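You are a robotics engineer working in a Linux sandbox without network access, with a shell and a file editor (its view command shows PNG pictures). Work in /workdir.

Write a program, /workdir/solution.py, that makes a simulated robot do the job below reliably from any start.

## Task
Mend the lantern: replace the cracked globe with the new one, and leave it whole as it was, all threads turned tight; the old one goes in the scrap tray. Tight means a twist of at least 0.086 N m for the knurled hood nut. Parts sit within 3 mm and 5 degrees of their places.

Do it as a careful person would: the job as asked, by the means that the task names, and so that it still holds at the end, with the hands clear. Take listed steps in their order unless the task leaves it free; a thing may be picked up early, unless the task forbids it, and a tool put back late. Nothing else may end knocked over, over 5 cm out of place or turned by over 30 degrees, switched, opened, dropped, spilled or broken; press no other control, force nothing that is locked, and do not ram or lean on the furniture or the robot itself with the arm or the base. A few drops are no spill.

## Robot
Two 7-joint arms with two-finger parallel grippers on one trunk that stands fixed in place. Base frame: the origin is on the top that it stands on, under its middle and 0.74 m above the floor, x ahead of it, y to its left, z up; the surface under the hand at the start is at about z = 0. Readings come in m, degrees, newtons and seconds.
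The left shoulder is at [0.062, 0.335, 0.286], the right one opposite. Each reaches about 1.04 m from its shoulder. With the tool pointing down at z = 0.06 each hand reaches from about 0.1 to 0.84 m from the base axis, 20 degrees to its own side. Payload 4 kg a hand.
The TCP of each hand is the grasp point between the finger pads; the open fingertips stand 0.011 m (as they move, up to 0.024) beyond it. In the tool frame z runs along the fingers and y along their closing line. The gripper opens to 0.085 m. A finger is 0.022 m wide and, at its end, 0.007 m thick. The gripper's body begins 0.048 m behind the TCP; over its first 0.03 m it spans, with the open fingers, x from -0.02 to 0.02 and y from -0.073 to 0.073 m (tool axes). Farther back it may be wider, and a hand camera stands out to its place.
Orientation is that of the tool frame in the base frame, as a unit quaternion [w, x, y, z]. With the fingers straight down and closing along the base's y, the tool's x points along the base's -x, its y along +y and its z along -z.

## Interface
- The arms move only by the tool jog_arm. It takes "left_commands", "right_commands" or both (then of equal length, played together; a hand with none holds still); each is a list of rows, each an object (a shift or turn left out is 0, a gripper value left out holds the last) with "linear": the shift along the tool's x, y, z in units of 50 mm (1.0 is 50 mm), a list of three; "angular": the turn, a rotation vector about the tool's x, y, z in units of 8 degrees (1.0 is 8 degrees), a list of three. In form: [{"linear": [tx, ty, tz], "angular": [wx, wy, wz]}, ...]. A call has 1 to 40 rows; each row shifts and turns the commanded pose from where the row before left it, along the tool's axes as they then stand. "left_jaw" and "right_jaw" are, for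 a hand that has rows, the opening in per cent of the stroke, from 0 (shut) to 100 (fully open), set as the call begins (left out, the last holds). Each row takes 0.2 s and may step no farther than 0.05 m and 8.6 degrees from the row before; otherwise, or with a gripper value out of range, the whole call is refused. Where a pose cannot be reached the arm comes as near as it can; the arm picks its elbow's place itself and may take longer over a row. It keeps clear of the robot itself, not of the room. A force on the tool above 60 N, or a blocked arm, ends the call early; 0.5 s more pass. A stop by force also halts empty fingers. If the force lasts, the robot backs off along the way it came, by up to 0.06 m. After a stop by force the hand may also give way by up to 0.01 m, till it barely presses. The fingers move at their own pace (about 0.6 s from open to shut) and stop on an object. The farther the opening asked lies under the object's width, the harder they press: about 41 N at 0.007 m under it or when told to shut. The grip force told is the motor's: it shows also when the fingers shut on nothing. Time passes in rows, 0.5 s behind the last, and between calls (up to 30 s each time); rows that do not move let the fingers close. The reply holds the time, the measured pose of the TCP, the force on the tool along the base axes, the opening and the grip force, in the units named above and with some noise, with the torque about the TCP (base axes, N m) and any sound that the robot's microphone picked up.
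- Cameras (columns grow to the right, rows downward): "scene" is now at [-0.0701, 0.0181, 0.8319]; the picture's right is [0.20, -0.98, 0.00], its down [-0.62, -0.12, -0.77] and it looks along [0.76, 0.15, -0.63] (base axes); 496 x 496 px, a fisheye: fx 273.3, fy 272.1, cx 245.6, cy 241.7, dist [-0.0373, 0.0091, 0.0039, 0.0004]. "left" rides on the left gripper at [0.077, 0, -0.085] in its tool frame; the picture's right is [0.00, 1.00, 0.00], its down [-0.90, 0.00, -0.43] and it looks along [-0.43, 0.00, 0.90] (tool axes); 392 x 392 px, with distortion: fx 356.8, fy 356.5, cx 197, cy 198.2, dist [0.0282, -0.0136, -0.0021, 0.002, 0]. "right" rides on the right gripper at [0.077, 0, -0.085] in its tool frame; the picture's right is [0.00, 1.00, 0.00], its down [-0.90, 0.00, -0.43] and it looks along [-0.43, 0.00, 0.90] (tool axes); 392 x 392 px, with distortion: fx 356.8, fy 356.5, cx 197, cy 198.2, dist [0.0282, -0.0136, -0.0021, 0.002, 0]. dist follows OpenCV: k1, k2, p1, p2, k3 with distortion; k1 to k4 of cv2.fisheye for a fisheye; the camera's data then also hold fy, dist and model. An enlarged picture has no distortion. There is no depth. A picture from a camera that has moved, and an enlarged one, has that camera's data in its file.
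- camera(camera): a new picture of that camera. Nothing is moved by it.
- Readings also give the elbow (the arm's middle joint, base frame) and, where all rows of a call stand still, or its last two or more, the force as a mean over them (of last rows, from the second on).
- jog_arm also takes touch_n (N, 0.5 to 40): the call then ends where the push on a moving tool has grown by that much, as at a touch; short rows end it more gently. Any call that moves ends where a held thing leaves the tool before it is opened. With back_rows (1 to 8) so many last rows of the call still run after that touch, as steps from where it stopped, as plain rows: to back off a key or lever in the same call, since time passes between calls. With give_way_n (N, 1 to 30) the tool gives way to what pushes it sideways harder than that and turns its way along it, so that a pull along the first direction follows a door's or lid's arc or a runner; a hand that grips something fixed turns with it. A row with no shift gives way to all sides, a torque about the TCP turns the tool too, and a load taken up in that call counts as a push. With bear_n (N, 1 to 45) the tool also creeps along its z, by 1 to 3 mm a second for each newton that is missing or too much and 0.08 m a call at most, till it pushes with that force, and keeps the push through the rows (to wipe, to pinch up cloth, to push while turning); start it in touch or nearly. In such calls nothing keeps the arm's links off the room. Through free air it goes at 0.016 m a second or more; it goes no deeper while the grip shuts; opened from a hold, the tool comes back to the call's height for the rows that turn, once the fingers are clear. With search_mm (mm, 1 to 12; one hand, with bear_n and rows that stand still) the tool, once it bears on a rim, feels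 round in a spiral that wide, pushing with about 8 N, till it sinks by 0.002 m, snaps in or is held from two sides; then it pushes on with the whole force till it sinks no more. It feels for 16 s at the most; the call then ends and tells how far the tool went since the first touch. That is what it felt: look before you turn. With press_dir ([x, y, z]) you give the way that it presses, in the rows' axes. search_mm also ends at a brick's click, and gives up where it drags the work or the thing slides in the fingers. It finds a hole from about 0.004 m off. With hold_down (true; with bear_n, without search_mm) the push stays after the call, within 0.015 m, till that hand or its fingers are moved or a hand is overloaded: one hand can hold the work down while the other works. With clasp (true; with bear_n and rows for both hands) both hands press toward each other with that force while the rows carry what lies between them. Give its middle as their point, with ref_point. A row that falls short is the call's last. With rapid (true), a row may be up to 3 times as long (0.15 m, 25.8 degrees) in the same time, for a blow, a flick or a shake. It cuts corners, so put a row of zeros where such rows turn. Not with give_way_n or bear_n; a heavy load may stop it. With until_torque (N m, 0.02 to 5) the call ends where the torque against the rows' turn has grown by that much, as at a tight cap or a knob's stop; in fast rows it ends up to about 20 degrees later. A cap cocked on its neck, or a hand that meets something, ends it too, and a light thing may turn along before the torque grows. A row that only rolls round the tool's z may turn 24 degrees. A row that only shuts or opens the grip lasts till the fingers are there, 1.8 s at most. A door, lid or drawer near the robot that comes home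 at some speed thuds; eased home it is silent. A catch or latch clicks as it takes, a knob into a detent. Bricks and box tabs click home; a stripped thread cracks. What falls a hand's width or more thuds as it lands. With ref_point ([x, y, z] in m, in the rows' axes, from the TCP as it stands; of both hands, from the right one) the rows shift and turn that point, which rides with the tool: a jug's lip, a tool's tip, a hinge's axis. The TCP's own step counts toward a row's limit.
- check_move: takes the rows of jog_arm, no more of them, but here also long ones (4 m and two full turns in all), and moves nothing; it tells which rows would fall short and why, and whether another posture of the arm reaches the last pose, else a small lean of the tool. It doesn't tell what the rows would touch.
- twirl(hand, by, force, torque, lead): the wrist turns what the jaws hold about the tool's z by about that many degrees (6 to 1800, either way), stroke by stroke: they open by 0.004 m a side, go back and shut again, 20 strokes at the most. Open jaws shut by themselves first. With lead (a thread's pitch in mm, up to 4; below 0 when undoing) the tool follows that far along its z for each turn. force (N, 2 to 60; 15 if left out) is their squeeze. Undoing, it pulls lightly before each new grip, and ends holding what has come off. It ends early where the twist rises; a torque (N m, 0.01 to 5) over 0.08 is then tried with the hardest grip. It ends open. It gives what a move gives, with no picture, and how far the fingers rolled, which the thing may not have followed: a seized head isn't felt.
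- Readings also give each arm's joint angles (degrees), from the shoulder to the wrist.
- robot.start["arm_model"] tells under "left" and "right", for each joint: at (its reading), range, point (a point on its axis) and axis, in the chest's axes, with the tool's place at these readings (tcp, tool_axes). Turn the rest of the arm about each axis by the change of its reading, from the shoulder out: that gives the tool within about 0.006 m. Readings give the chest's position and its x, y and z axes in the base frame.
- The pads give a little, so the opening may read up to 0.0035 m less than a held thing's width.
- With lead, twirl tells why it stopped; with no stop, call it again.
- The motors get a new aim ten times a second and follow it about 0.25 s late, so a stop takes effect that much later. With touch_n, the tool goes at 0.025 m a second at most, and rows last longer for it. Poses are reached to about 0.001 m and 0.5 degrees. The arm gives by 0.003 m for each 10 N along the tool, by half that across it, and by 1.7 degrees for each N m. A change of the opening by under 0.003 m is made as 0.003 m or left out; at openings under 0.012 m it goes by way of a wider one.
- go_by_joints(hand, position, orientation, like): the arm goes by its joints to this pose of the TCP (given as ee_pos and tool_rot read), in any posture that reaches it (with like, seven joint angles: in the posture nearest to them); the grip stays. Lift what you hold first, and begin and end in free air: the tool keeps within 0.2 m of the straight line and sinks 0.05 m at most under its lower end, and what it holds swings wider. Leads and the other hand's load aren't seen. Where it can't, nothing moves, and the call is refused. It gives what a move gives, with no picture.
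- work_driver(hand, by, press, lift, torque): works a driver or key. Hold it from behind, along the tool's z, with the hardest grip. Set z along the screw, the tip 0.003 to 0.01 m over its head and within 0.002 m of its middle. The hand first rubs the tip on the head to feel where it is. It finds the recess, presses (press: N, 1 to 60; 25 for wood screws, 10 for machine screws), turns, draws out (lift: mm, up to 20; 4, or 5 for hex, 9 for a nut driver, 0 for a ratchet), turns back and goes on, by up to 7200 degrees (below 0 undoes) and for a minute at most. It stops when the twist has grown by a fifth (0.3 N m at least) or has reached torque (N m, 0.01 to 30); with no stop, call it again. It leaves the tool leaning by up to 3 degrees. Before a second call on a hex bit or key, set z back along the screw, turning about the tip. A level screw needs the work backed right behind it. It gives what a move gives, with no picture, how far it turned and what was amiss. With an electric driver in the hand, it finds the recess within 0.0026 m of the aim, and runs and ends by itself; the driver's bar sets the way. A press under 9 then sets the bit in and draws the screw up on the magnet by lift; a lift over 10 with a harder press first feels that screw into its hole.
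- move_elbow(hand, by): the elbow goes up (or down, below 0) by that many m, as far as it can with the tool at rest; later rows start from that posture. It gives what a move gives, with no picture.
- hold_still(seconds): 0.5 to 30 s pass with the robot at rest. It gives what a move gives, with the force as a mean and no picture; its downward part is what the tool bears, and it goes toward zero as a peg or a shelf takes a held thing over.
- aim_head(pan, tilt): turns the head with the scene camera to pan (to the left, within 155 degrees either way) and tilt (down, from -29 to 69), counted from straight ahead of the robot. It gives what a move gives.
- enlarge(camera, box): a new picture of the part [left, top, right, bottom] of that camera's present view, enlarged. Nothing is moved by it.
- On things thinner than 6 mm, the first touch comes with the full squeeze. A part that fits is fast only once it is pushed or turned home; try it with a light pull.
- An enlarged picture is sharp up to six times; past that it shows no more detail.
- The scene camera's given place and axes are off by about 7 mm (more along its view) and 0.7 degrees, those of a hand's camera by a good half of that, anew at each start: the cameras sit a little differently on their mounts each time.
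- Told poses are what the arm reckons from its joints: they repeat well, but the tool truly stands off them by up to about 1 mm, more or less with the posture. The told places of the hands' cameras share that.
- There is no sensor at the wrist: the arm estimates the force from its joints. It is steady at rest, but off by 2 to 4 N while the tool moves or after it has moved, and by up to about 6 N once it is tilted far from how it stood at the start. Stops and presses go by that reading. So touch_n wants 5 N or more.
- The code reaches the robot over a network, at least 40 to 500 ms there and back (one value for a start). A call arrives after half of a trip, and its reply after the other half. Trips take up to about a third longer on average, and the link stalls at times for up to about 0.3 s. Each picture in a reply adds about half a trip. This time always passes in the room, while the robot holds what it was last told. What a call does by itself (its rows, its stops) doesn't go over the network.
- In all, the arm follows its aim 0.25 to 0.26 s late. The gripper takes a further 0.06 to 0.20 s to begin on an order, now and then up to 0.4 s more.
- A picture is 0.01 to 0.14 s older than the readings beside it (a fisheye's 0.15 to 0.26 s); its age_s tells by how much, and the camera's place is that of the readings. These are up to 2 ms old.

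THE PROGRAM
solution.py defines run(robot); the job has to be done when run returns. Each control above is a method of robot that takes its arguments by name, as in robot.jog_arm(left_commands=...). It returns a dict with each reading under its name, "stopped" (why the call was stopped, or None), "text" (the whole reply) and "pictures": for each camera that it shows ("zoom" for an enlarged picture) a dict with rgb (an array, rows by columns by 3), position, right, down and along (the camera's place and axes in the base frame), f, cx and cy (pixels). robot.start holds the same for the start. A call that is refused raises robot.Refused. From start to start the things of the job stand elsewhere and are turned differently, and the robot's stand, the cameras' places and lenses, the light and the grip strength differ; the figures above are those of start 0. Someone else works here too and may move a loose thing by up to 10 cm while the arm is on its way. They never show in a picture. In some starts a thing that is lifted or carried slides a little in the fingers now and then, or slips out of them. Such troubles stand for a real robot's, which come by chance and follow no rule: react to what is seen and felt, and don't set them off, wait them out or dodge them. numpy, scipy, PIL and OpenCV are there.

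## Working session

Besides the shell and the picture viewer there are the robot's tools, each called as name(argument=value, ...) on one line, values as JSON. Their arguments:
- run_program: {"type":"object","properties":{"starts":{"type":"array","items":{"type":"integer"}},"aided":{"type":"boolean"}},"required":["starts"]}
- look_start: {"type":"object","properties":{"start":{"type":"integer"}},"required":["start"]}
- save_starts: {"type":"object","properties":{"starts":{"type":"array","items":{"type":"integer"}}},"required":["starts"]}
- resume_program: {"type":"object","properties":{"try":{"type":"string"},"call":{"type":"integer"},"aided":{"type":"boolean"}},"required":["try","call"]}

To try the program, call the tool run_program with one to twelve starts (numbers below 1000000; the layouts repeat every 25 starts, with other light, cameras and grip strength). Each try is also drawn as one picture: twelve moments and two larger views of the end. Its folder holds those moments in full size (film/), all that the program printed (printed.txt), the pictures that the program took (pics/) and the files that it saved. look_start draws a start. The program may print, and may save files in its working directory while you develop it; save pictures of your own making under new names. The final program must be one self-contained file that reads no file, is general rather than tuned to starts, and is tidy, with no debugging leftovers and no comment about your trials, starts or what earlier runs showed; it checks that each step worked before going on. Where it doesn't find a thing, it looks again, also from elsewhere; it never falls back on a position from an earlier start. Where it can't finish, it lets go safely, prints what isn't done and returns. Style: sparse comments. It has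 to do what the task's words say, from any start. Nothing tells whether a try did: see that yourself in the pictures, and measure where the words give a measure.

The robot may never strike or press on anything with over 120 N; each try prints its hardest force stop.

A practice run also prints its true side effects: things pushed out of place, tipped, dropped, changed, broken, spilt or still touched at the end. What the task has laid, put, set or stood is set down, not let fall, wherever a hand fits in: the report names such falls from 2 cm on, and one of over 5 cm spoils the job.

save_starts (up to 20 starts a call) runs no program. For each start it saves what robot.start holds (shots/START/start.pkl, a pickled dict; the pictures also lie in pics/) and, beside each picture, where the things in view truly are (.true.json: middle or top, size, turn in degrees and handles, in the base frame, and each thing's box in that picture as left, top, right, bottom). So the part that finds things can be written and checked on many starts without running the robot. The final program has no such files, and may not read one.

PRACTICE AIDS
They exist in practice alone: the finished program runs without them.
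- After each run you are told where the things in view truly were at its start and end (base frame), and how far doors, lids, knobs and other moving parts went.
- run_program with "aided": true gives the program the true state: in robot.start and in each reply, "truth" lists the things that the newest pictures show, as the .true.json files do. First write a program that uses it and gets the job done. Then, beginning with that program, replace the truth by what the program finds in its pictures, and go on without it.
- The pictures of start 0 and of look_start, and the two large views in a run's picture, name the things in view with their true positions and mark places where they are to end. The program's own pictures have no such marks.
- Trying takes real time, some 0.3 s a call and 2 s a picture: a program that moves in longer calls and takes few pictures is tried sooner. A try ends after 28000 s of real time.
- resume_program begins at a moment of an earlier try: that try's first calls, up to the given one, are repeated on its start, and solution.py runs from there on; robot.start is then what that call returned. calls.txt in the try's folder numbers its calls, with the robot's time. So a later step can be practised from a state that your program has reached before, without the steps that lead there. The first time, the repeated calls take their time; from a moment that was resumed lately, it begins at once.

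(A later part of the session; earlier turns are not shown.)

```bash
cd /workdir && cat src/35_rings.py src/37_parts.py src/40_room.py src/50_arms.py
```

```text
# ---------------------------------------------------------------- round things, by their edges

FAR, ALL = (95, 265), (0, 352)
LEVEL = Rotation.identity()


class Ring:
    """A level circular edge; across it, going inward, the channel changes by at least step."""

    def __init__(self, radius, height, channel, step, arc=ALL, count=40):
        self.radius, self.height, self.channel, self.step = radius, height, channel, step
        self.angles = np.linspace(*arc, count)

    def edge(self, view, places):
        """Its points, measured from the thing's place, with the directions out across and along it."""
        spokes = unit(heading(view.eye - places)[..., None] + self.angles)
        return self.radius * spokes + self.height * UP, spokes, np.cross(UP, spokes)


class Tube:
    """The outline of a tube on its side; its solid bands are measured from its foot."""

    def __init__(self, top, radius, bands, channel, step):
        self.top, self.height, self.channel, self.step = top, radius, channel, step
        self.bands = np.array(bands) - np.max(bands) / 2
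        self.radius = np.hypot(radius, self.bands.max())

    def edge(self, view, places):
        sight = (view.eye - places - self.height * UP)[..., None, :]
        side = np.cross(self.top, sight)
        side /= np.linalg.norm(side, axis=-1, keepdims=True)
        cos, sin, _ = unit(np.linspace(-70, 70, 11)).T[..., None]
        rows = []
        for low, high in self.bands:
            for end, out in ((low, -1), (high, 1)):
                back = np.sign(out * (sight @ self.top - end))[..., None] * np.cross(self.top, side)
                rows.append((end * self.top, sin * side + cos * back, out * self.top, cos * side - sin * back))
            along = np.arange(low + 0.003, high - 0.002, 0.004)[:, None] * self.top
            rows += [(along, out, out, self.top) for out in (side, -side)]
        axial, radial, *ways = (np.concatenate(c, -2) for c in zip(*(np.broadcast_arrays(*row) for row in rows)))
        return axial + self.height * (radial + UP), *ways


def edge_strength(view, ring, inner, outer):
    return ring.channel((view.read(view.log, inner) - view.read(view.log, outer)) / ring.step)


def ring_scores(view, rings, places, width, tilt=LEVEL):
    """How well the rings show if their thing stands at each of the places."""
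    scores = []
    for chunk in np.array_split(places, len(places) // 4000 + 1):
        found = []
        for ring in rings:
            own, out, _ = ring.edge(view, chunk)
            inner, outer = (view.pixels(chunk[:, None] + (own + d * out) @ tilt.as_matrix().T) for d in (-width, width))
            found.append(np.tanh(edge_strength(view, ring, inner, outer) / 2) * view.inside(outer))
        scores.append(np.hstack(found).mean(1))
    return np.concatenate(scores)


def trace(view, rings, place, tilt, reach):
    """The edges nearest the rings: their points on the thing, the pixels found, the normals and weights."""
    rows = []
    for ring in rings:
        own, *ways = ring.edge(view, place)
        uv, out, along = (view.pixels(place + tilt.apply(own + 1e-4 * way)) for way in (0, *ways))
        normal = (along - uv)[:, ::-1] * [1, -1]
        normal *= (np.sign((normal * (out - uv)).sum(1)) / np.linalg.norm(normal, axis=1))[:, None]
        scale = np.linalg.norm(along - uv, axis=1).mean() / 1e-4
        span = max(2.0, reach * scale)
        offsets = np.arange(-span, span + 0.01, 0.25)
        line = uv[:, None] + offsets[:, None] * normal[:, None]
        blur = np.clip(0.0005 * scale, 1.0, 2.0) * normal[:, None]
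        strength = edge_strength(view, ring, line - blur, line + blur)
        peak = (strength * (1 - 0.3 * (offsets / span) ** 2)).argmax(1)
        best = strength[np.arange(len(uv)), peak]
        weight = ramp(best, 0.25, 1) * (peak > 0) * (peak < len(offsets) - 1) * view.inside(uv, 3)
        rows.append((own, line[np.arange(len(uv)), peak], normal / scale, weight))
    return [np.concatenate(column) for column in zip(*rows)]


def edge_gaps(view, edges, place, tilt):
    own, found, normal, _ = edges
    return ((view.pixels(place + tilt.apply(own)) - found) * normal).sum(1)


def fit_rings(view, rings, place, free="xy", tilt=LEVEL):
    """Refines a thing's place; gives it with the thing's axis and the share of its edges that are seen."""
    count = {"xy": 2, "xyz": 3, "pose": 5}[free]
    guess = np.r_[0.0, 0.0, 0.0, tilt.as_rotvec(degrees=True)][:count]

    def pose(x):
        x = np.r_[x, np.zeros(5 - count)]
        return place + 0.001 * x[:3], Rotation.from_rotvec([x[3], x[4], 0], degrees=True)

    for reach in (0.002, 0.0012, 0.0008):
        edges = trace(view, rings, *pose(guess), reach)
        guess = least_squares(lambda x: np.r_[edges[3] * edge_gaps(view, edges, *pose(x)) * 1000, 0.02 * x],
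                              guess, loss="cauchy", f_scale=0.25, max_nfev=20).x
    found, tilt = pose(guess)
    close = max(0.0005, 0.7 * np.linalg.norm(found - view.eye) / view.focal[0])
    return found, tilt.apply(UP), np.mean(edges[3] * (np.abs(edge_gaps(view, edges, found, tilt)) < close))


def peaks(scores, places, count, apart=0.02):
    for _ in range(count):
        place = places[scores.argmax()]
        yield scores.max(), place
        scores = np.where(np.linalg.norm(places - place, axis=1) < apart, -1, scores)


def find_rings(view, rings, places, width=0.0012, free="xy", tries=3, tilt=LEVEL):
    """The best of the fits that begin at the likeliest places."""
    starts = peaks(ring_scores(view, rings, places, width, tilt), places, tries, 0.006)
    return max((fit_rings(view, rings, place, free, tilt) for _, place in starts), key=lambda fit: fit[2])


def calibrate(views, rings, place):
    """The thing's place and the camera's error on its mount, from views all round the thing."""
    places = [find_rings(view, rings, place + grid(0.012, 0.002), 0.002, tries=1)[0] for view in views]
    guess = np.r_[np.mean(places, 0)[:2] * 1000, np.zeros(6)]
    for reach in (0.0025, 0.0012, 0.0008):
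        edges = [trace(view, rings, p, LEVEL, reach) for view, p in zip(views, places)]

        def misfit(x):
            gaps = [e[3] * edge_gaps(view.remount(x[2:]), e, at(x / 1000, 0), LEVEL) for view, e in zip(views, edges)]
            return np.r_[np.concatenate(gaps) * 1000, x[2:] * np.repeat([0.1, 1.0], 3)]

        guess = least_squares(misfit, guess, loss="soft_l1", f_scale=0.2).x
        spread = np.percentile(np.abs(misfit(guess)), 80) / 1000
        places = [at(guess / 1000, 0)] * len(views)
    return places[0], guess[2:], spread


def raised(rings, by):
    return [Ring(r.radius, r.height + by, r.channel, r.step, r.angles[[0, -1]], len(r.angles)) for r in rings]


BASE = [Ring(0.0562, 0.005, darkness, 0.4, (-80, 80))]
BRIM = [Ring(0.042, 0.003, redness, 0.25, (-80, 80), 20), Ring(0.042, 0.0042, redness, 0.25, FAR, 20)]
HOOD = BRIM + [Ring(0.0038, 0.0264, darkness, 0.25, count=14)]
NUT = [Ring(0.0125, 0.0135, brassiness, 0.12, FAR, 20), Ring(0.0032, 0.0136, darkness, 0.2, count=16),
       Ring(0.012, 0.0, brassiness, 0.12, (-60, 60), 10)]
GUARD = [Ring(0.0305, 0.0682, contrast, 0.12), Ring(0.0192, 0.0682, contrast, 0.12, count=30)]
GLASS = [Ring(0.0247, 0.0637, blueness, 0.025), Ring(0.0216, 0.0635, blueness, -0.015)]
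SOOTY = [Ring(0.0243, 0.0641, sootiness, 0.1), Ring(0.0219, 0.0641, sootiness, -0.08)]
UPENDED_GUARD = [Ring(0.0305, 0.068, contrast, 0.12), Ring(0.0275, 0.068, contrast, 0.12),
                 Ring(0.0192, 0.002, contrast, 0.12)]
FALLEN_GUARD = (0.0306, [(0, 0.0075), (0.0555, 0.0685)], contrast, 0.1)
FALLEN_GLASS = (0.0238, [(0, 0.0656)], blueness, 0.025)
FALLEN_SOOTY = (0.0238, [(0, 0.0652)], darkness, 0.12)
ROD_TOP, NUT_STARTS, PITCH = 0.177, 0.1745, 1.0


class Part:
    """A round part: its size, its height in the lantern, and how high and how wide the fingers take it."""

    def __init__(self, name, rings, radius, height, seat, grasp, width, shut, leans=(0,), tube=None, upended=None):
        self.name, self.radius, self.height, self.seat = name, radius, height, seat
        self.rings, self.tube, self.upended = rings, tube, upended
        self.upright_grasp, self.width, self.shut, self.leans = grasp, width, shut, leans
        self.opening = min(0.085, width + 0.035)
        self.site, self.place, self.top, self.turned = "lantern", None, UP, 0.0
        self.astray = self.may_have_fallen = False

    def edges(self, top):
        return self.rings if top[2] > 0 else self.upended if top[2] < 0 else [Tube(top, *self.tube)]

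    def attitudes(self):
        """The ways its top may point: standing, lying, upended."""
        groups = [(self.rings, [UP]), (self.tube, unit(np.arange(0, 360, 15))), (self.upended, [-UP])]
        return [tops for edges, tops in groups[:3 if self.may_have_fallen else 1] if edges]

    def grasp(self, lean):
        return self.upright_grasp if abs(lean) < 12 else self.height - 0.018


# ---------------------------------------------------------------- reach and clearance
# A pose is (x, y, z, turn, lean): the hand camera stands toward turn, and the fingers lean that way.

SHOULDER = {hand: np.array([0.062, 0.335 * side, 0.286]) for hand, side in SIDE.items()}
UPPER_ARM, FOREARM, HAND = 0.4208, 0.3143, 0.3095
FINGER_BALLS = [(0, y, z, 0.012) for y in (-0.048, 0.048) for z in (0.004, -0.02)]
KNUCKLE_BALLS = [(0, y, -0.046, 0.02) for y in (-0.056, 0.056)] + [(0, y, -0.076, 0.026) for y in (-0.048, 0, 0.048)]
CAMERA_BALLS = [(0.081, 0, -0.1, 0.028)] + [(0.052, y, -0.15, 0.03) for y in (-0.024, 0.024)]
BODY_BALLS = [(-0.036, 0, -0.098, 0.029)] + [(0, 0, z, 0.045) for z in (-0.125, -0.18, -0.245, -0.31)]
HAND_BALLS = np.array(FINGER_BALLS + KNUCKLE_BALLS + CAMERA_BALLS + BODY_BALLS)
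TRUNK_POSTS = [(0, 0, 0.052, 0.12), (0.05, 0, 0.04, 0.12), (-0.035, 0, 0.04, 1)]
ROBOT_POSTS = TRUNK_POSTS + [(x, y, 0.052, 0.33) for x, y, _ in SHOULDER.values()]
BLOCKED = 100.0
MAX_ROLL = 125


def tool_axes(poses):
    out, lean = unit(poses[..., 3]), np.radians(poses[..., 4:5])
    x, z = out * np.cos(lean) + UP * np.sin(lean), out * np.sin(lean) - UP * np.cos(lean)
    return np.stack([x, np.cross(z, x), z], -1)


def shifted(poses, shift):
    poses = np.array(poses, float)
    poses[..., :3] += shift
    return poses


def drawn_back(poses, by):
    return shifted(poses, -by * tool_axes(poses)[..., 2])


def bearing(hand, points):
    return heading(points[..., :2] - SHOULDER[hand][:2])


def make_poses(points, turn, lean):
    return np.stack(np.broadcast_arrays(points[..., 0], points[..., 1], points[..., 2], turn, lean), -1).astype(float)


def to_polar(hand, pose):
    way = bearing(hand, pose)
    return np.array([np.linalg.norm(pose[:2] - SHOULDER[hand][:2]), way, pose[2], wrap(pose[3] - way), pose[4]])


def from_polar(hand, polar):
    radius, way, z, roll, lean = np.moveaxis(polar, -1, 0)
    return make_poses(SHOULDER[hand] * [1, 1, 0] + radius[..., None] * unit(way) + z[..., None] * UP, way + roll, lean)


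def arm_shape(hand, poses):
    """Balls (middle, radius) that cover the arm with its elbow up, and how much reach is to spare."""
    axes, tcp = tool_axes(poses), poses[..., :3]
    wrist = tcp - HAND * axes[..., 2]
    span = wrist - SHOULDER[hand]
    length = np.linalg.norm(span, axis=-1, keepdims=True)
    along = span / length
    up = UP - along * along[..., 2:]
    up /= np.linalg.norm(up, axis=-1, keepdims=True) + 1e-9
    foot = (UPPER_ARM ** 2 - FOREARM ** 2 + length ** 2) / (2 * length)
    elbow = SHOULDER[hand] + foot * along + np.sqrt(np.maximum(UPPER_ARM ** 2 - foot ** 2, 0)) * up
    bend = np.arccos(((wrist - elbow) / FOREARM * axes[..., 2]).sum(-1).clip(-1, 1))
    aside = np.abs((np.cross(along, up) * axes[..., 2]).sum(-1))
    way = bearing(hand, poses)
    spare = np.min([0.729 - length[..., 0], length[..., 0] - 0.252, (span * unit(way)).sum(-1) - 0.1,
                    0.17 * (1.955 - bend), 0.8 * np.sin(bend) + 0.045 - aside,
                    0.003 * (MAX_ROLL + 15 - np.abs(wrap(poses[..., 3] - way)))], 0)
    links = [wrist + t * (elbow - wrist) for t in (0.25, 0.5, 0.75, 1)] + [(elbow + SHOULDER[hand]) / 2]
    balls = tcp[..., None, :] + HAND_BALLS[:, :3] @ np.swapaxes(axes, -1, -2)
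    return np.concatenate([balls, np.stack(links, -2)], -2), np.r_[HAND_BALLS[:, 3], [0.05] * len(links)], spare


class Room:
    """What stands on and round the table."""

    def __init__(self, table, leaflet, tray, burner, parts):
        self.table, self.leaflet, self.tray, self.burner, self.parts = table, leaflet, tray, burner, parts
        self.to_wall = table.axes[1] * np.sign(table.axes[1] @ leaflet.axes[1])
        self.clutter = []

    def place_of(self, part):
        return at(self.burner.place, part.seat) if part.site == "lantern" and not part.astray else part.place

    def whole(self, part):
        """The part with all that sits on it."""
        return (part, "lantern") if part is self.burner else (part,)

    def known(self, skip):
        return [part for part in (self.burner, *self.parts)
                if part not in skip and part.site not in ("hand", "lost", *skip)]

    def posts(self, skip):
        """Upright cylinders (x, y, radius, top) round everything but the things to skip."""
        posts = ROBOT_POSTS + ([] if "clutter" in skip else self.clutter)
        for part in self.known(skip):
            x, y, z = self.place_of(part)
            radius = part.radius if part.top[2] else np.hypot(part.radius, part.height / 2)
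            posts = posts + [(x, y, radius, z + part.height)] + [(x, y, 0.01, ROD_TOP)] * (part is self.burner)
        return np.array(posts)

    def distance(self, points, skip=()):
        u, v, z = np.moveaxis(self.leaflet.local(points), -1, 0)
        section = np.max([0.5 * z - 0.866 * (v + 0.0965), 0.987 * (v - 0.0965) + 0.16 * z, z - 0.265], 0)
        nearest = np.minimum(np.hypot(np.maximum(np.abs(u) - 0.21, 0), np.maximum(section, 0)) - 0.01,
                             TABLE_SIZE[1] / 2 - (points - self.table.middle) @ self.to_wall)
        if "tray" not in skip:
            outside = np.maximum(-self.tray.within(points, TRAY_SIZE), 0)
            nearest = np.minimum(nearest, np.hypot(outside, np.maximum(z - 0.025, 0)))
        for x, y, radius, top in self.posts(skip):
            outside = np.maximum(np.hypot(points[..., 0] - x, points[..., 1] - y) - radius, 0)
            nearest = np.minimum(nearest, np.hypot(outside, np.maximum(z - top, 0)))
        return nearest

    def to_ends(self, points):
        """The distance from the table's ends, where other things are kept."""
        u, _, z = np.moveaxis(self.table.local(points), -1, 0)
        return np.hypot(np.maximum(TABLE_SIZE[0] / 2 - 0.17 - np.abs(u), 0), np.maximum(z - 0.1, 0))

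    def brink(self, points):
        """What speaks against having a part that near the table's open edge."""
        return 0.7 * ramp(TABLE_SIZE[1] / 2 + (points - self.table.middle) @ self.to_wall, 0.35, 0.05) ** 2

    def strain(self, hand, poses, load=None, skip=()):
        """What each pose costs: nothing with room and reach to spare, BLOCKED where either runs out."""
        middles, radii, spare = arm_shape(hand, poses)
        to_other_arm = np.linalg.norm(middles[..., :2] - SHOULDER[hand][:2] * [1, -1], axis=-1) - 0.055
        clear = (np.minimum(self.distance(middles, skip), to_other_arm) - radii).min(-1)
        clear = np.minimum(clear, (middles[..., 2] - radii)[..., len(FINGER_BALLS):].min(-1) + 0.005)
        clear = np.minimum(clear, np.maximum((self.to_ends(middles) - radii).min(-1), 0.005))
        if load is not None:
            outline = np.r_[circle(load.radius, 0), circle(load.radius, load.height), [0 * UP]]
            outline = (poses[..., :3] - load.grasp(poses[..., 4].flat[0]) * UP)[..., None, :] + outline
            clear = np.minimum(clear, self.distance(outline, skip).min(-1))
        return ramp(clear, 0.06, 0) ** 2 + 0.5 * ramp(spare, 0.04, 0) ** 2 + BLOCKED * ((clear < 0.002) | (spare < 0))

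    def path(self, hand, start, goal, load):
        """The easiest way between two poses: up, across, perhaps by a third pose, and down."""
        a, b = to_polar(hand, start), to_polar(hand, goal)
        lifts = [np.array([0, 0, h, 0, 0]) for h in (0, 0.03, 0.07, 0.12, 0.18, 0.26)]
        tilts = abs(a[4] - b[4]) > 25  # rolling and tilting at once would flip the wrist
        _, way, _, roll, lean = (a + b) / 2 * [1, 1, 1, not tilts, not tilts]
        between = [np.array([r, way, z, roll, lean]) for r in (0.3, 0.42, 0.54, 0.66) for z in (0.16, 0.26, 0.34, 0.42)]
        ups, downs = [a + h for h in lifts], [b + h for h in lifts]

        def length(p, q):
            return np.linalg.norm((q - p) * [1, np.radians(p[0] + q[0]) / 2, 1, 0.002, 0.004])

        def costs(firsts, seconds):
            legs = np.array([[np.linspace(p, q, 24)[1:] for q in seconds] for p in firsts])
            poses = from_polar(hand, legs)
            lengths = np.array([[length(p, q) for q in seconds] for p in firsts])
            strain = self.strain(hand, poses, load) + ramp(poses[..., 2], 0.2, 0.1) ** 2
            strain += self.brink(poses[..., :3]) * bool(load)
            return lengths * (1 + 6 * strain.mean(-1))

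        rise, sink = costs([a], ups)[0], costs(downs, [b])[:, 0]
        straight = rise[:, None] + costs(ups, downs) + sink
        detour = rise[:, None, None] + costs(ups, between)[:, :, None] + costs(between, downs) + sink + 0.03
        if straight.min() <= detour.min() and not (tilts and detour.min() < 5):
            i, k = np.unravel_index(straight.argmin(), straight.shape)
            corners = [a, ups[i], downs[k], b]
        else:
            i, j, k = np.unravel_index(detour.argmin(), detour.shape)
            corners = [a, ups[i], between[j], downs[k], b]
        legs = [np.linspace(p, q, int(max(length(p, q) / 0.032, np.abs((q - p)[[1, 3, 4]]).sum() / 7.5)) + 2)[1:]
                for p, q in zip(corners, corners[1:]) if length(p, q) > 0]
        poses = from_polar(hand, np.concatenate(legs or [[b]]))
        blocked = self.strain(hand, poses, load) >= BLOCKED
        if blocked[np.linalg.norm(poses[:, :3] - start[:3], axis=1) > 0.05].any():
            raise NoWay("no clear way")
        return poses

    def hidden(self, points, eye, margin, skip=()):
        """Whether a known thing or an arm stands between the points and the eye."""
        rays = points[..., None, :] + np.linspace(0, 0.5, 25)[:, None] * (eye - points)[..., None, :]
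        arms = np.linalg.norm(rays[..., None, :2] - FEET[:2, :2], axis=-1).min(-1) - 0.063
        return np.minimum(self.distance(rays, skip), arms).min(-1) < margin

    def explains(self, point, eye, part):
        """Whether an end of another part shows just where the point does."""
        ends = [self.place_of(other) + z * UP for other in self.known(self.whole(part)) for z in (0, other.height)]
        sight = (point - eye) / np.linalg.norm(point - eye)
        return any(np.linalg.norm(np.cross(end - point, sight)) < 0.012 for end in ends)

    def forget_clutter(self, place, radius):
        self.clutter = [post for post in self.clutter if np.hypot(*(post[:2] - place[:2])) > radius]

    def note_clutter(self, view):
        """Whatever else stands on the table is kept clear of too."""
        other = off_table(table_tint(view))
        places = table_places(self.table, 0.02, 0.02)
        places = places[places[:, 0] > 0]
        places = places[np.min([view.sample(other, places + z * UP) for z in (0.01, 0.04, 0.07)], 0) > 0.7]
        self.clutter = [(x, y, 0.015, 0.1) for x, y, _ in places[~self.hidden(places + 0.04 * UP, view.eye, 0.022)]]


# ---------------------------------------------------------------- the arms and their cameras

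PARKED, READY = (10, -10, 30, 100), (25, 10, 70, 100)


def tool_frame(readings, hand):
    turn = Rotation.from_quat(np.roll(readings[hand + "_tool_rot"], -1))
    return np.array(readings[hand + "_ee_pos"]), turn.as_matrix()


def box_round(view, points):
    uv = view.pixels(points)
    side = min(np.ptp(uv, axis=0).max(), view.size[0])
    corner = np.clip((uv.min(0) + uv.max(0) - side) / 2, 0, view.size[0] - side)
    return [int(x) for x in (*corner, *(corner + side))]


class Arms:
    """One arm works at a time; the other stands upright, out of its way and out of the pictures."""

    def __init__(self, robot):
        self.robot, self.now = robot, robot.start
        self.hand = self.load = None
        self.first_views = {hand: View(robot.start["pictures"][hand]) for hand in SIDE}
        self.mounts = {}

    def do(self, control, **arguments):
        try:
            reply = getattr(self.robot, control)(**arguments)
        except self.robot.Refused as refusal:
            raise Trouble(f"{control} was refused: {refusal}")
        if "left_ee_pos" in reply:
            self.now = reply
        return reply

    def reading(self, name):
        return self.now[f"{self.hand}_{name}"]

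    def pose(self):
        tcp, axes = tool_frame(self.now, self.hand)
        return np.r_[tcp, np.degrees([np.arctan2(axes[0, 1], -axes[1, 1]), np.arctan2(axes[2, 0], -axes[2, 2])])]

    def posture(self, hand, joints):
        inward, shoulder, elbow, wrist = joints
        slopes = np.radians(np.cumsum(joints[1:]))
        way, links = -SIDE[hand] * inward, np.array([UPPER_ARM, FOREARM, HAND])
        tcp = SHOULDER[hand] + links @ np.sin(slopes) * unit(way) + links @ np.cos(slopes) * UP
        turn = Rotation.from_matrix(tool_axes(np.r_[tcp, way, 180 - sum(joints[1:])])).as_quat()
        reply = self.do("go_by_joints", hand=hand, position=tcp.tolist(), orientation=np.roll(turn, 1).tolist(),
                        like=[inward, shoulder, 0, elbow, 0, wrist, 0])
        if reply["stopped"]:
            raise Trouble(reply["stopped"])

    def jog(self, rows, opening=None, **options):
        if opening is not None:
            options[self.hand + "_jaw"] = min(100.0, opening / 0.085 * 100)
        for i in range(0, len(rows), 40):
            stopped = self.do("jog_arm", **{self.hand + "_commands": rows[i:i + 40]}, **options)["stopped"]
            if stopped:
                return stopped

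    def follow(self, poses, **options):
        """Moves through the poses; tells why it stopped, if it did."""
        tcp, axes = tool_frame(self.now, self.hand)
        rows = []
        for pose, turned in zip(poses, tool_axes(poses)):
            rows.append({"linear": ((pose[:3] - tcp) @ axes / 0.05).tolist(),
                         "angular": (Rotation.from_matrix(axes.T @ turned).as_rotvec(degrees=True) / 8).tolist()})
            tcp, axes = pose[:3], turned
        stopped = self.jog(rows, **options)
        if not stopped and "touch_n" not in options and np.linalg.norm(self.pose()[:3] - tcp) > 0.015:
            return "the arm fell short"
        return stopped

    def steps(self, start, goal, step):
        goal = np.r_[goal[:3], start[3] + wrap(goal[3] - start[3]), goal[4]]
        count = max(np.linalg.norm((goal - start)[:3]) / step, np.abs(goal - start)[3:].sum() / 7.5)
        return np.linspace(start, goal, int(count) + 2)[1:]

    def move(self, goal, step=0.02, **options):
        stopped = self.follow(self.steps(self.pose(), goal, step), **options)
        if stopped:
            raise Trouble(stopped)

    def settle(self, goal, within=0.0006):
        for _ in range(3):
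            if np.linalg.norm((self.pose() - goal)[:3]) > within or abs(wrap(self.pose()[3] - goal[3])) > 2:
                self.move(goal)

    def roll_to(self, turn):
        way = bearing(self.hand, self.pose())
        by = wrap(self.pose()[3] - way) - wrap(turn - way)
        count = int(abs(by) / 8) + 1
        stopped = self.jog([{"angular": [0.0, 0.0, by / count / 8]}] * count)
        if stopped:
            raise Trouble(stopped)

    def feel(self, goal, step, beyond=0.0):
        """Straight on to the goal, ready to stop at a touch; tells how far before the goal something is in the way."""
        way = (goal - self.pose())[:3]
        way /= np.linalg.norm(way)
        slow, end, touched = shifted(goal, -0.005 * way), shifted(goal, beyond * way), np.inf
        for _ in range(6):
            pose = self.pose()
            if (slow - pose)[:3] @ way > 0 and beyond:
                poses = np.r_[self.steps(pose, slow, step), self.steps(slow, end, 0.00125)]
            else:
                poses = self.steps(pose, end, 0.00125 if beyond else step)
            stopped = self.follow(poses, touch_n=6)
            self.check_load()
            short = (goal - self.pose())[:3] @ way
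            if not stopped or short < 0.0015 or abs(short - touched) < 0.0012:
                break
            touched = short
            self.move(shifted(self.pose(), -0.003 * way))
        return short

    def grip(self, opening):
        self.jog([{}] * 3, opening)

    def holds(self, part):
        return self.reading("grip_force") > 5 and -0.004 < self.reading("finger_gap") - part.width < 0.005

    def check_load(self):
        if self.load and not self.holds(self.load):
            raise Trouble(f"the {self.load.name} has slipped out")

    def look(self, points=None):
        """A picture from the working hand: enlarged round the points, or else all that lies beyond the fingers."""
        if points is None:
            pic = self.do("camera", camera=self.hand)["pictures"][self.hand]
            pic = dict(pic, rgb=pic["rgb"][:int(0.63 * len(pic["rgb"]))])
        else:
            (tcp, axes), (first_tcp, first_axes) = (tool_frame(r, self.hand) for r in (self.now, self.robot.start))
            box = box_round(self.first_views[self.hand], (points - tcp) @ axes @ first_axes.T + first_tcp)
            pic = self.do("enlarge", camera=self.hand, box=box)["pictures"]["zoom"]
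        return View(pic, self.mounts.get(self.hand, np.zeros(6)))
```

```bash
cd /workdir && sed -n 1,370p src/60_job.py
```

```text
# ---------------------------------------------------------------- the job

HOVER = 0.07
SURE, SURE_FALLEN, CERTAIN = 0.5, 0.6, 0.67
TWIST = 0.25
UPRIGHT = (0, 6)
LEANS = UPRIGHT + (14, 22, 35, 50, 58, 65, -15, -30)
TIPPING_LEANS = (-40, -32, -25, -12, 0, 14, 30, 50, 58, 65)
TIPPING_DEPTH = 0.013


def least(options):
    return min(options, key=lambda option: option[0], default=[np.inf])


def outline(rings, place, spread):
    return np.concatenate([place + circle(ring.radius + spread + 0.007, ring.height, 12) for ring in rings])


class Job(Arms):
    def __init__(self, robot):
        super().__init__(robot)
        self.burner = Part("lantern", BASE, 0.057, 0.085, 0, 0, 0, 0)
        self.nut = Part("nut", NUT, 0.0135, 0.0135, 0.168, 0.028, 0.025, 0.015, (0, -10))
        self.hood = Part("hood", HOOD, 0.0435, 0.027, 0.142, 0.04, 0.033, 0.02, UPRIGHT)
        self.guard = Part("guard", GUARD, 0.031, 0.068, 0.076, 0.068, 0.0605, 0.052, LEANS, FALLEN_GUARD, UPENDED_GUARD)
        self.old = Part("cracked globe", SOOTY, 0.0255, 0.065, 0.076, 0.06, 0.0505, 0.045, LEANS, FALLEN_SOOTY)
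        self.new = Part("new globe", GLASS, 0.0255, 0.065, 0.076, 0.06, 0.0505, 0.045, LEANS, FALLEN_GLASS)
        self.parts = [self.nut, self.hood, self.guard, self.old, self.new]
        self.burner.site, self.new.site = "table", "lost"
        self.room = self.overview = self.fitter = None
        self.grip_lean = self.grip_turn = 0
        self.head_error = np.zeros(3)
        self.trying, self.failed, self.tight = None, [], False

    # ---- finding things

    def look_down(self):
        self.overview = View(self.do("camera", camera="scene")["pictures"]["scene"])
        self.overview.eye = self.overview.eye + self.head_error
        return self.overview

    def zoom_down(self, points):
        view = View(self.do("enlarge", camera="scene", box=box_round(self.overview, points))["pictures"]["zoom"])
        view.eye = view.eye + self.head_error
        return view

    def survey(self):
        for hand in SIDE:
            self.posture(hand, PARKED)
        for pan, tilt in ((0, 62), (0, 52), (25, 62), (-25, 62)):
            self.do("aim_head", pan=pan, tilt=tilt)
            view = self.look_down()
            _, table = find_table(view)
            finds = [find(view, table) for find in (find_leaflet, find_lantern, find_tray)]
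            scores, (leaflet, lantern, tray) = zip(*finds)
            if min(scores) > 0.42:
                break
        else:
            raise Trouble("the lantern, its leaflet and the tray were not all seen")
        self.burner.place, self.new.place = lantern.middle, table.middle
        self.room = Room(table, leaflet, tray, self.burner, self.parts)
        sightings = self.sightings_from_head(self.new)
        if sightings and not self.believe(self.new, sightings, CERTAIN):
            self.new.place = sightings[0][1]
        self.room.note_clutter(view)

    def locate_tray(self):
        for _ in range(2):
            score, tray = find_tray(self.look_down(), self.room.table)
            if score > 0.55:
                break
            self.withdraw()
        if score < 0.42:
            raise Trouble("the tray is not to be seen")
        self.room.tray = tray

    def candidates(self, part, view, places):
        """For each attitude of the part, the likeliest of those places on the table."""
        skip = (*self.room.whole(part), "tray", "clutter")
        places = places[view.inside(view.pixels(places + part.rings[0].height * UP), 4)]
        places = places[self.room.table.within(places, TABLE_SIZE) > 0.015]
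        places = places[self.room.distance(places + 0.005 * UP, skip) > part.radius - 0.025]
        likely = [[] for _ in part.attitudes()]
        for found, tops in zip(likely, part.attitudes()) if len(places) > 10 else ():
            some, width = (places, 0.0016) if len(tops) == 1 else (places[::3], 0.003)
            scores = np.max([ring_scores(view, part.edges(top), some, width) for top in tops], 0)
            for score, place in peaks(scores, some, 12):
                if len(found) < 2 and (tops[0] is UP or not self.room.hidden(place + 0.04 * UP, view.eye, 0.001, skip)):
                    found.append((score, place, tops[0]))
        return likely

    def sighting(self, part, place, top, look, free="xy"):
        """How well the part shows near that place in a closer look, where, and with its top which way."""
        view, tops = look(outline(part.edges(top), place, 0.018)), [top]
        if not top[2]:
            coarse, fine = (0.024, 0.004, 0.003, np.r_[0:360:8]), (0.006, 0.001, 0.0012, np.r_[-8:9, 172:189])
            for half, step, width, turns in (coarse, fine):
                places, tops = place + grid(half, step), unit(heading(top) + turns)
                scores = np.array([ring_scores(view, part.edges(way), places, width) for way in tops])
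                place, top = places[scores.max(0).argmax()], tops[scores.max(1).argmax()]
            tops = [top, -top]
        fits = [(*find_rings(view, part.edges(top), place + grid(0.018, 0.0015), free=free), top) for top in tops]
        found, _, share, top = max(fits, key=lambda fit: fit[2])
        if self.room.explains(found + part.height * UP, view.eye, part):
            share = 0
        return share, at(found, place[2]), top

    def believe(self, part, sightings, sure):
        share, found, top = max(sightings, key=lambda sighting: sighting[0], default=(0, None, UP))
        if share < sure or share < SURE_FALLEN and top[2] <= 0:
            return False
        in_tray = self.room.tray.within(found, TRAY_SIZE) > 0.01
        part.site, part.place, part.top = "tray" if in_tray else "table", at(found, TRAY_FLOOR * in_tray), top
        self.room.forget_clutter(found, part.radius + 0.04)
        return True

    def sightings_from_head(self, part):
        sections = []
        for u, v in itertools.product((-0.42, 0, 0.42), (-0.2, 0.2)):
            view = self.zoom_down(self.room.table.world(grid(0.24, 0.24) + [u, v, 0.03]))
            sections.append(self.candidates(part, view, self.room.table.world(grid(0.225, 0.003) + [u, v, 0])))
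        likely = [c for found in zip(*sections) for c in sorted(sum(found, []), key=lambda c: -c[0])[:3]]
        sightings = [self.sighting(part, place, top, self.zoom_down) for _, place, top in likely]
        return sorted(sightings, key=lambda sighting: -sighting[0])

    def search_from_hand(self, part, spot, sure):
        lenses = []
        for hand in [self.hand] if self.load else SIDE:
            for lean in [self.grip_lean] if self.load else (0, 25, 50):
                poses = drawn_back(make_poses(at(spot, 0.03), bearing(hand, spot) + np.arange(-90, 91, 45), lean), 0.24)
                strain = self.room.strain(hand, poses, self.load) + lean / 25
                strain += 0.5 * (hand != self.hand) + 1.5 * (hand not in self.mounts)
                lenses.append((strain.min(), hand, poses[strain.argmin()]))
        strain, hand, pose = least(lenses)
        if strain >= BLOCKED:
            return False
        self.use(hand)
        try:
            self.travel(pose)
        except NoWay:
            return False
        likely = sum(self.candidates(part, self.look(), at(spot, 0) + grid(0.22, 0.0025)), [])
        return self.believe(part, [self.sighting(part, place, top, self.look, "xyz") for _, place, top in likely], sure)

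    def search_on_lantern(self, part):
        self.use(self.fitter)
        self.travel(self.lookout())
        return self.inspect(part)

    def inspect(self, part):
        """Tells whether the part is on the lantern, and notes if it does not sit right there."""
        self.locate(self.burner, 0.015)
        seat, part.top = at(self.burner.place, part.seat), UP
        view = self.look(outline(part.rings, seat + 0.005 * UP, 0.01))
        found, _, share = find_rings(view, part.rings, seat + grid(0.003, 0.0015), free="xyz")
        high = NUT_STARTS - part.seat if part is self.nut else 0
        if share > SURE and np.linalg.norm((found - seat)[:2]) < 0.0028 and -0.003 < (found - seat)[2] < high + 0.003:
            part.site, part.astray = "lantern", False
            return True
        places = np.concatenate([seat + grid(0.012, 0.0015) + z * UP for z in np.arange(0, 0.031, 0.003)])
        found, _, share = find_rings(view, part.rings, places, free="pose")
        part.site, part.place, part.astray = ("lantern", found, True) if share > 0.4 else ("lost", seat, False)
        return part.astray

    def search(self, part):
        """Looks where it was last, then from the head, then over the whole table from the hands."""
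        last = at(part.place, 0)
        if part.place[2] > 0.05 and np.linalg.norm(last - self.burner.place) < 0.05 and self.search_on_lantern(part):
            return
        spots = sorted(table_places(self.room.table, 0.2, 0.12), key=lambda spot: np.linalg.norm(spot - last))
        for sure in (CERTAIN, SURE):
            if self.search_from_hand(part, last, sure):
                return
            if not self.load:
                self.use(None)
            sightings = [] if self.load else self.sightings_from_head(part)
            if self.believe(part, sightings, sure):
                return
            hints = [place for share, place, _ in sightings[:3] if share > 0.25]
            if any(self.search_from_hand(part, spot, sure) for spot in hints + spots):
                return
            part.may_have_fallen = True
        raise Missing(f"the {part.name} is nowhere to be seen")

    def recover(self, part):
        if part.site == "lost":
            self.search(part)

    def freedom(self, free="xy"):
        return free if self.hand in self.mounts else "xyz"

    def see(self, rings, place, spread, free="xy"):
        """Where the hand's camera sees a thing near that place, or None."""
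        view = self.look(outline(rings, place, spread))
        found, _, share = find_rings(view, rings, place + grid(spread, 0.0015), free=self.freedom(free))
        if share > SURE:
            return found if free == "xyz" else at(found, place[2])

    def locate(self, part, spread):
        place = self.room.place_of(part)
        if part.top[2]:
            found = self.see(part.edges(part.top), place, spread)
        else:
            share, found, part.top = self.sighting(part, place, part.top, self.look, self.freedom())
            found = found if share > SURE else None
        if found is None:
            part.site, part.place = "lost", place
            raise Trouble(f"the {part.name} is not where it was")
        part.place = found
        if np.linalg.norm(found - place) > 0.03:
            raise Trouble(f"the {part.name} stands elsewhere")

    def see_held(self):
        """Where the held part's underside is, and by how much it leans toward the camera."""
        part, pose = self.load, self.pose()
        place, axes = pose[:3] - part.grasp(self.grip_lean) * UP, tool_axes(pose)
        if self.grip_lean < -10:  # its rim is then out of the picture
            return place, 0.0
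        shifts = np.mgrid[-9:10:1.5, -3:4:1.5, -8:27:2].reshape(3, -1).T / 1000
        view, places = self.look(outline(part.rings, place, 0.006)), place + shifts @ axes.T
        found, _, share = find_rings(view, part.rings, places, free="xyz")
        tilts = Rotation.from_rotvec(np.outer(np.arange(-18, 19, 6), axes[:, 1]), degrees=True)
        fits = [find_rings(view, part.rings, places + part.height * (UP - tilt.apply(UP)),
                           free="pose", tries=1, tilt=tilt) for tilt in tilts]
        leaning, axis, share_leaning = max(fits, key=lambda fit: fit[2])
        slope = np.degrees(np.arcsin(axis @ unit(pose[3])))
        if abs(slope) > 3 and share_leaning > max(SURE, share + 0.05):
            return leaning, slope
        return (found if share > 0.35 else place), 0.0

    def calibrate_camera(self):
        """Learns how the camera sits on the hand from three sides of the lantern."""
        rings = BASE + raised(BRIM, self.hood.seat) + raised(NUT[:2], self.nut.seat)
        self.recover(self.burner)
        rough = self.burner.place
        self.choose_fitter()
        self.use(self.fitter)
        self.travel(self.lookout())
        self.locate(self.burner, 0.04)
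        views, pose = [], self.lookout()
        low, high = self.stroke(self.hand, pose[:3])
        for turn in ((low + high) / 2, high, low):
            self.travel(make_poses(pose, turn, 0))
            views.append(self.look(outline(rings, self.burner.place, 0.004)))
        place, error, spread = calibrate(views, rings, self.burner.place)
        if spread > 0.0007:
            raise Trouble("the views of the lantern do not agree")
        self.correct_head(place - rough)
        self.burner.place, self.mounts[self.hand] = place, error

    def correct_head(self, error):
        self.head_error = error
        for frame in (self.room.table, self.room.leaflet, self.room.tray):
            frame.middle = frame.middle + error
        self.new.place = self.new.place + error
        self.room.clutter = [(x + error[0], y + error[1], *size) for x, y, *size in self.room.clutter]

    # ---- planning

    def lookout(self):
        """A pose over the lantern, or as near to that as is easily reached."""
        radius, way, *_ = to_polar(self.hand, np.r_[self.burner.place, 0, 0])
        point = from_polar(self.hand, np.array([min(radius, 0.66), way, 0.24, 0, 0]))[:3]
        return make_poses(point, np.mean(self.stroke(self.hand, point)), 0)

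    def stroke(self, hand, point=None):
        """The widest range of turns that the hand is free to take over the lantern."""
        point = at(self.burner.place, 0.2) if point is None else point
        turns = bearing(hand, point) + np.arange(-MAX_ROLL, MAX_ROLL + 1, 5)
        strain = self.room.strain(hand, make_poses(point, turns, 0), skip=(self.burner, "lantern"))
        free = strain < min(strain.min() + 0.5, BLOCKED)
        runs = [turns[list(run)] for ok, run in itertools.groupby(range(len(turns)), lambda i: free[i]) if ok]
        widest = max(runs, key=len, default=turns[:1])
        return widest[0], widest[-1]

    def above(self, part, site, poses):
        """From where a grip is begun, and where the part is carried off from."""
        if site == "lantern":
            high = shifted(poses, 0)
            high[..., 2] = max(0.22, ROD_TOP + 0.012 + part.grasp(0))
            return high, high
        return drawn_back(poses, HOVER), shifted(poses, (0.05 if poses[..., 4].flat[0] else HOVER) * UP)

    def grip_cost(self, part, site, hand, poses):
        skip = {"lantern": (self.burner, "lantern"), "tray": ("tray",)}.get(site, ()) + (part,)
        cost = sum(self.room.strain(hand, p, skip=skip) for p in (poses, *self.above(part, site, poses))) / 3
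        for failed in self.failed:
            off = poses - failed
            cost = cost + (np.linalg.norm(off[..., :3], axis=-1) < 0.02) * (np.abs(wrap(off[..., 3:])).sum(-1) < 25)
        return cost

    def grips(self, part, site, places, hand, lean, liked=None):
        """For each place, the cost of the best way to hold the part there, and that pose."""
        way = bearing(hand, places)[:, None]
        if -10 <= lean <= 0 or len(places) == 1 and site != "lantern":
            turns = way + wrap((way if liked is None else liked) + np.arange(0, 360, 20) - way)
        else:
            turns = way + (np.arange(-60, 61, 20) if lean < 0 else np.array([0, -20, 20] if 10 < lean < 40 else [0]))
        poses = make_poses(places[:, None] + part.grasp(lean) * UP, turns, lean)
        twisted = np.minimum(0.1 * (np.abs(turns - way) / (90 if lean <= 0 else 15)) ** 3, 3)
        cost = self.grip_cost(part, site, hand, poses) + abs(lean) / 80 + twisted
        if liked is not None:
            cost = cost + 0.25 * ramp(np.abs(wrap(turns - liked)), 0, 20)
        if site == "lantern" and (lean not in UPRIGHT or hand != self.fitter):
            cost = cost + BLOCKED
        return cost.min(1), poses[np.arange(len(places)), cost.argmin(1)]

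    def taking(self, part, hand, lean):
        cost, poses = self.grips(part, part.site, self.room.place_of(part)[None], hand, lean)
        return cost[0], poses[0]

    def goals(self, part, site):
        """The places that would do at a site, and what speaks against each."""
        if site == "lantern":
            return at(self.burner.place, part.seat)[None], np.zeros(1)
        if site == "tray":
            offsets = grid(0.028, 0.007) * [1, 0.5, 0]
            return self.room.tray.world(offsets + TRAY_FLOOR * UP), 12 * np.linalg.norm(offsets, axis=1)
        places = table_places(self.room.table, 0.03, 0.1)
        nearest = np.minimum(self.room.distance(places + 0.01 * UP, (part,)), self.room.to_ends(places) + 0.03)
        clear = nearest - part.radius
        reach = np.linalg.norm(places - at(SHOULDER[self.fitter], 0), axis=1)
        errand = np.abs(np.linalg.norm(places - self.burner.place, axis=1) - 0.22)
        cost = ramp(clear, 0.15, 0.04) ** 2 + ramp(reach, 0.55, 0.7) ** 2 + errand + self.room.brink(places)
        keep = (clear > 0.04) & (places[:, 0] > 0.05)
        return places[keep], cost[keep]

    def route(self, part, goal):
        """The hand, the lean and the next stop; a stop on the table is made where one grip does not do."""
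        ways = list(itertools.product(SIDE, part.leans))
        if self.load is part:
            taking = {way: BLOCKED * (way != (self.hand, self.grip_lean)) for way in ways}
        else:
            taking = {way: self.taking(part, *way)[0] + 0.4 * (way[0] != self.hand) for way in ways}
        firsts = [way for way in ways if taking[way] < BLOCKED / 3]
        places, against = self.goals(part, goal)
        giving = {way: self.grips(part, goal, places, *way)[0] + against
                  for way in ways if goal == "tray" or way[0] == self.fitter and way[1] in UPRIGHT}
        routes = [(taking[way] + giving[way].min(), *way, goal, places[giving[way].argmin()])
                  for way in firsts if way in giving]
        if least(routes)[0] > 1.6:
            spots, against = self.goals(part, "table")
            seconds = [way for way in giving if giving[way].min() < BLOCKED / 3]
            resting = {way: self.grips(part, "table", spots, *way)[0] for way in {*firsts, *seconds}}
            for first, second in itertools.product(firsts, seconds):
                cost = resting[first] + resting[second] + against
                total = taking[first] + cost.min() + giving[second].min() + 0.8 + 0.4 * (first[0] != second[0])
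                routes.append((total, *first, "table", spots[cost.argmin()]))
        cost, *route = least(routes)
        if cost >= BLOCKED / 3:
            if part.site == "table":
                part.site = "lost"
            raise Trouble(f"no hand can bring the {part.name} to the {goal}")
        return route

    def choose_fitter(self):
        """The hand that works on the lantern."""
        costs = {}
        for self.fitter in SIDE:
            low, high = self.stroke(self.fitter)
            on_lantern = sum(min(self.grips(part, "lantern", self.goals(part, "lantern")[0], self.fitter, lean)[0][0]
                                 for lean in part.leans[:2]) for part in (self.nut, self.guard, self.old))
            errands = [self.grips(self.old, "tray", self.goals(self.old, "tray")[0], self.fitter, 0)[0].min(),
                       self.grips(self.new, "table", self.new.place[None], self.fitter, 0)[0][0]]
            costs[self.fitter] = on_lantern + np.minimum(errands, 1).sum() + (250 - high + low) / 100
            costs[self.fitter] += 10 * max(to_polar(self.fitter, np.r_[self.burner.place, 0, 0])[0] - 0.66, 0)
        self.fitter = min(costs, key=costs.get)

    # ---- moving things
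```

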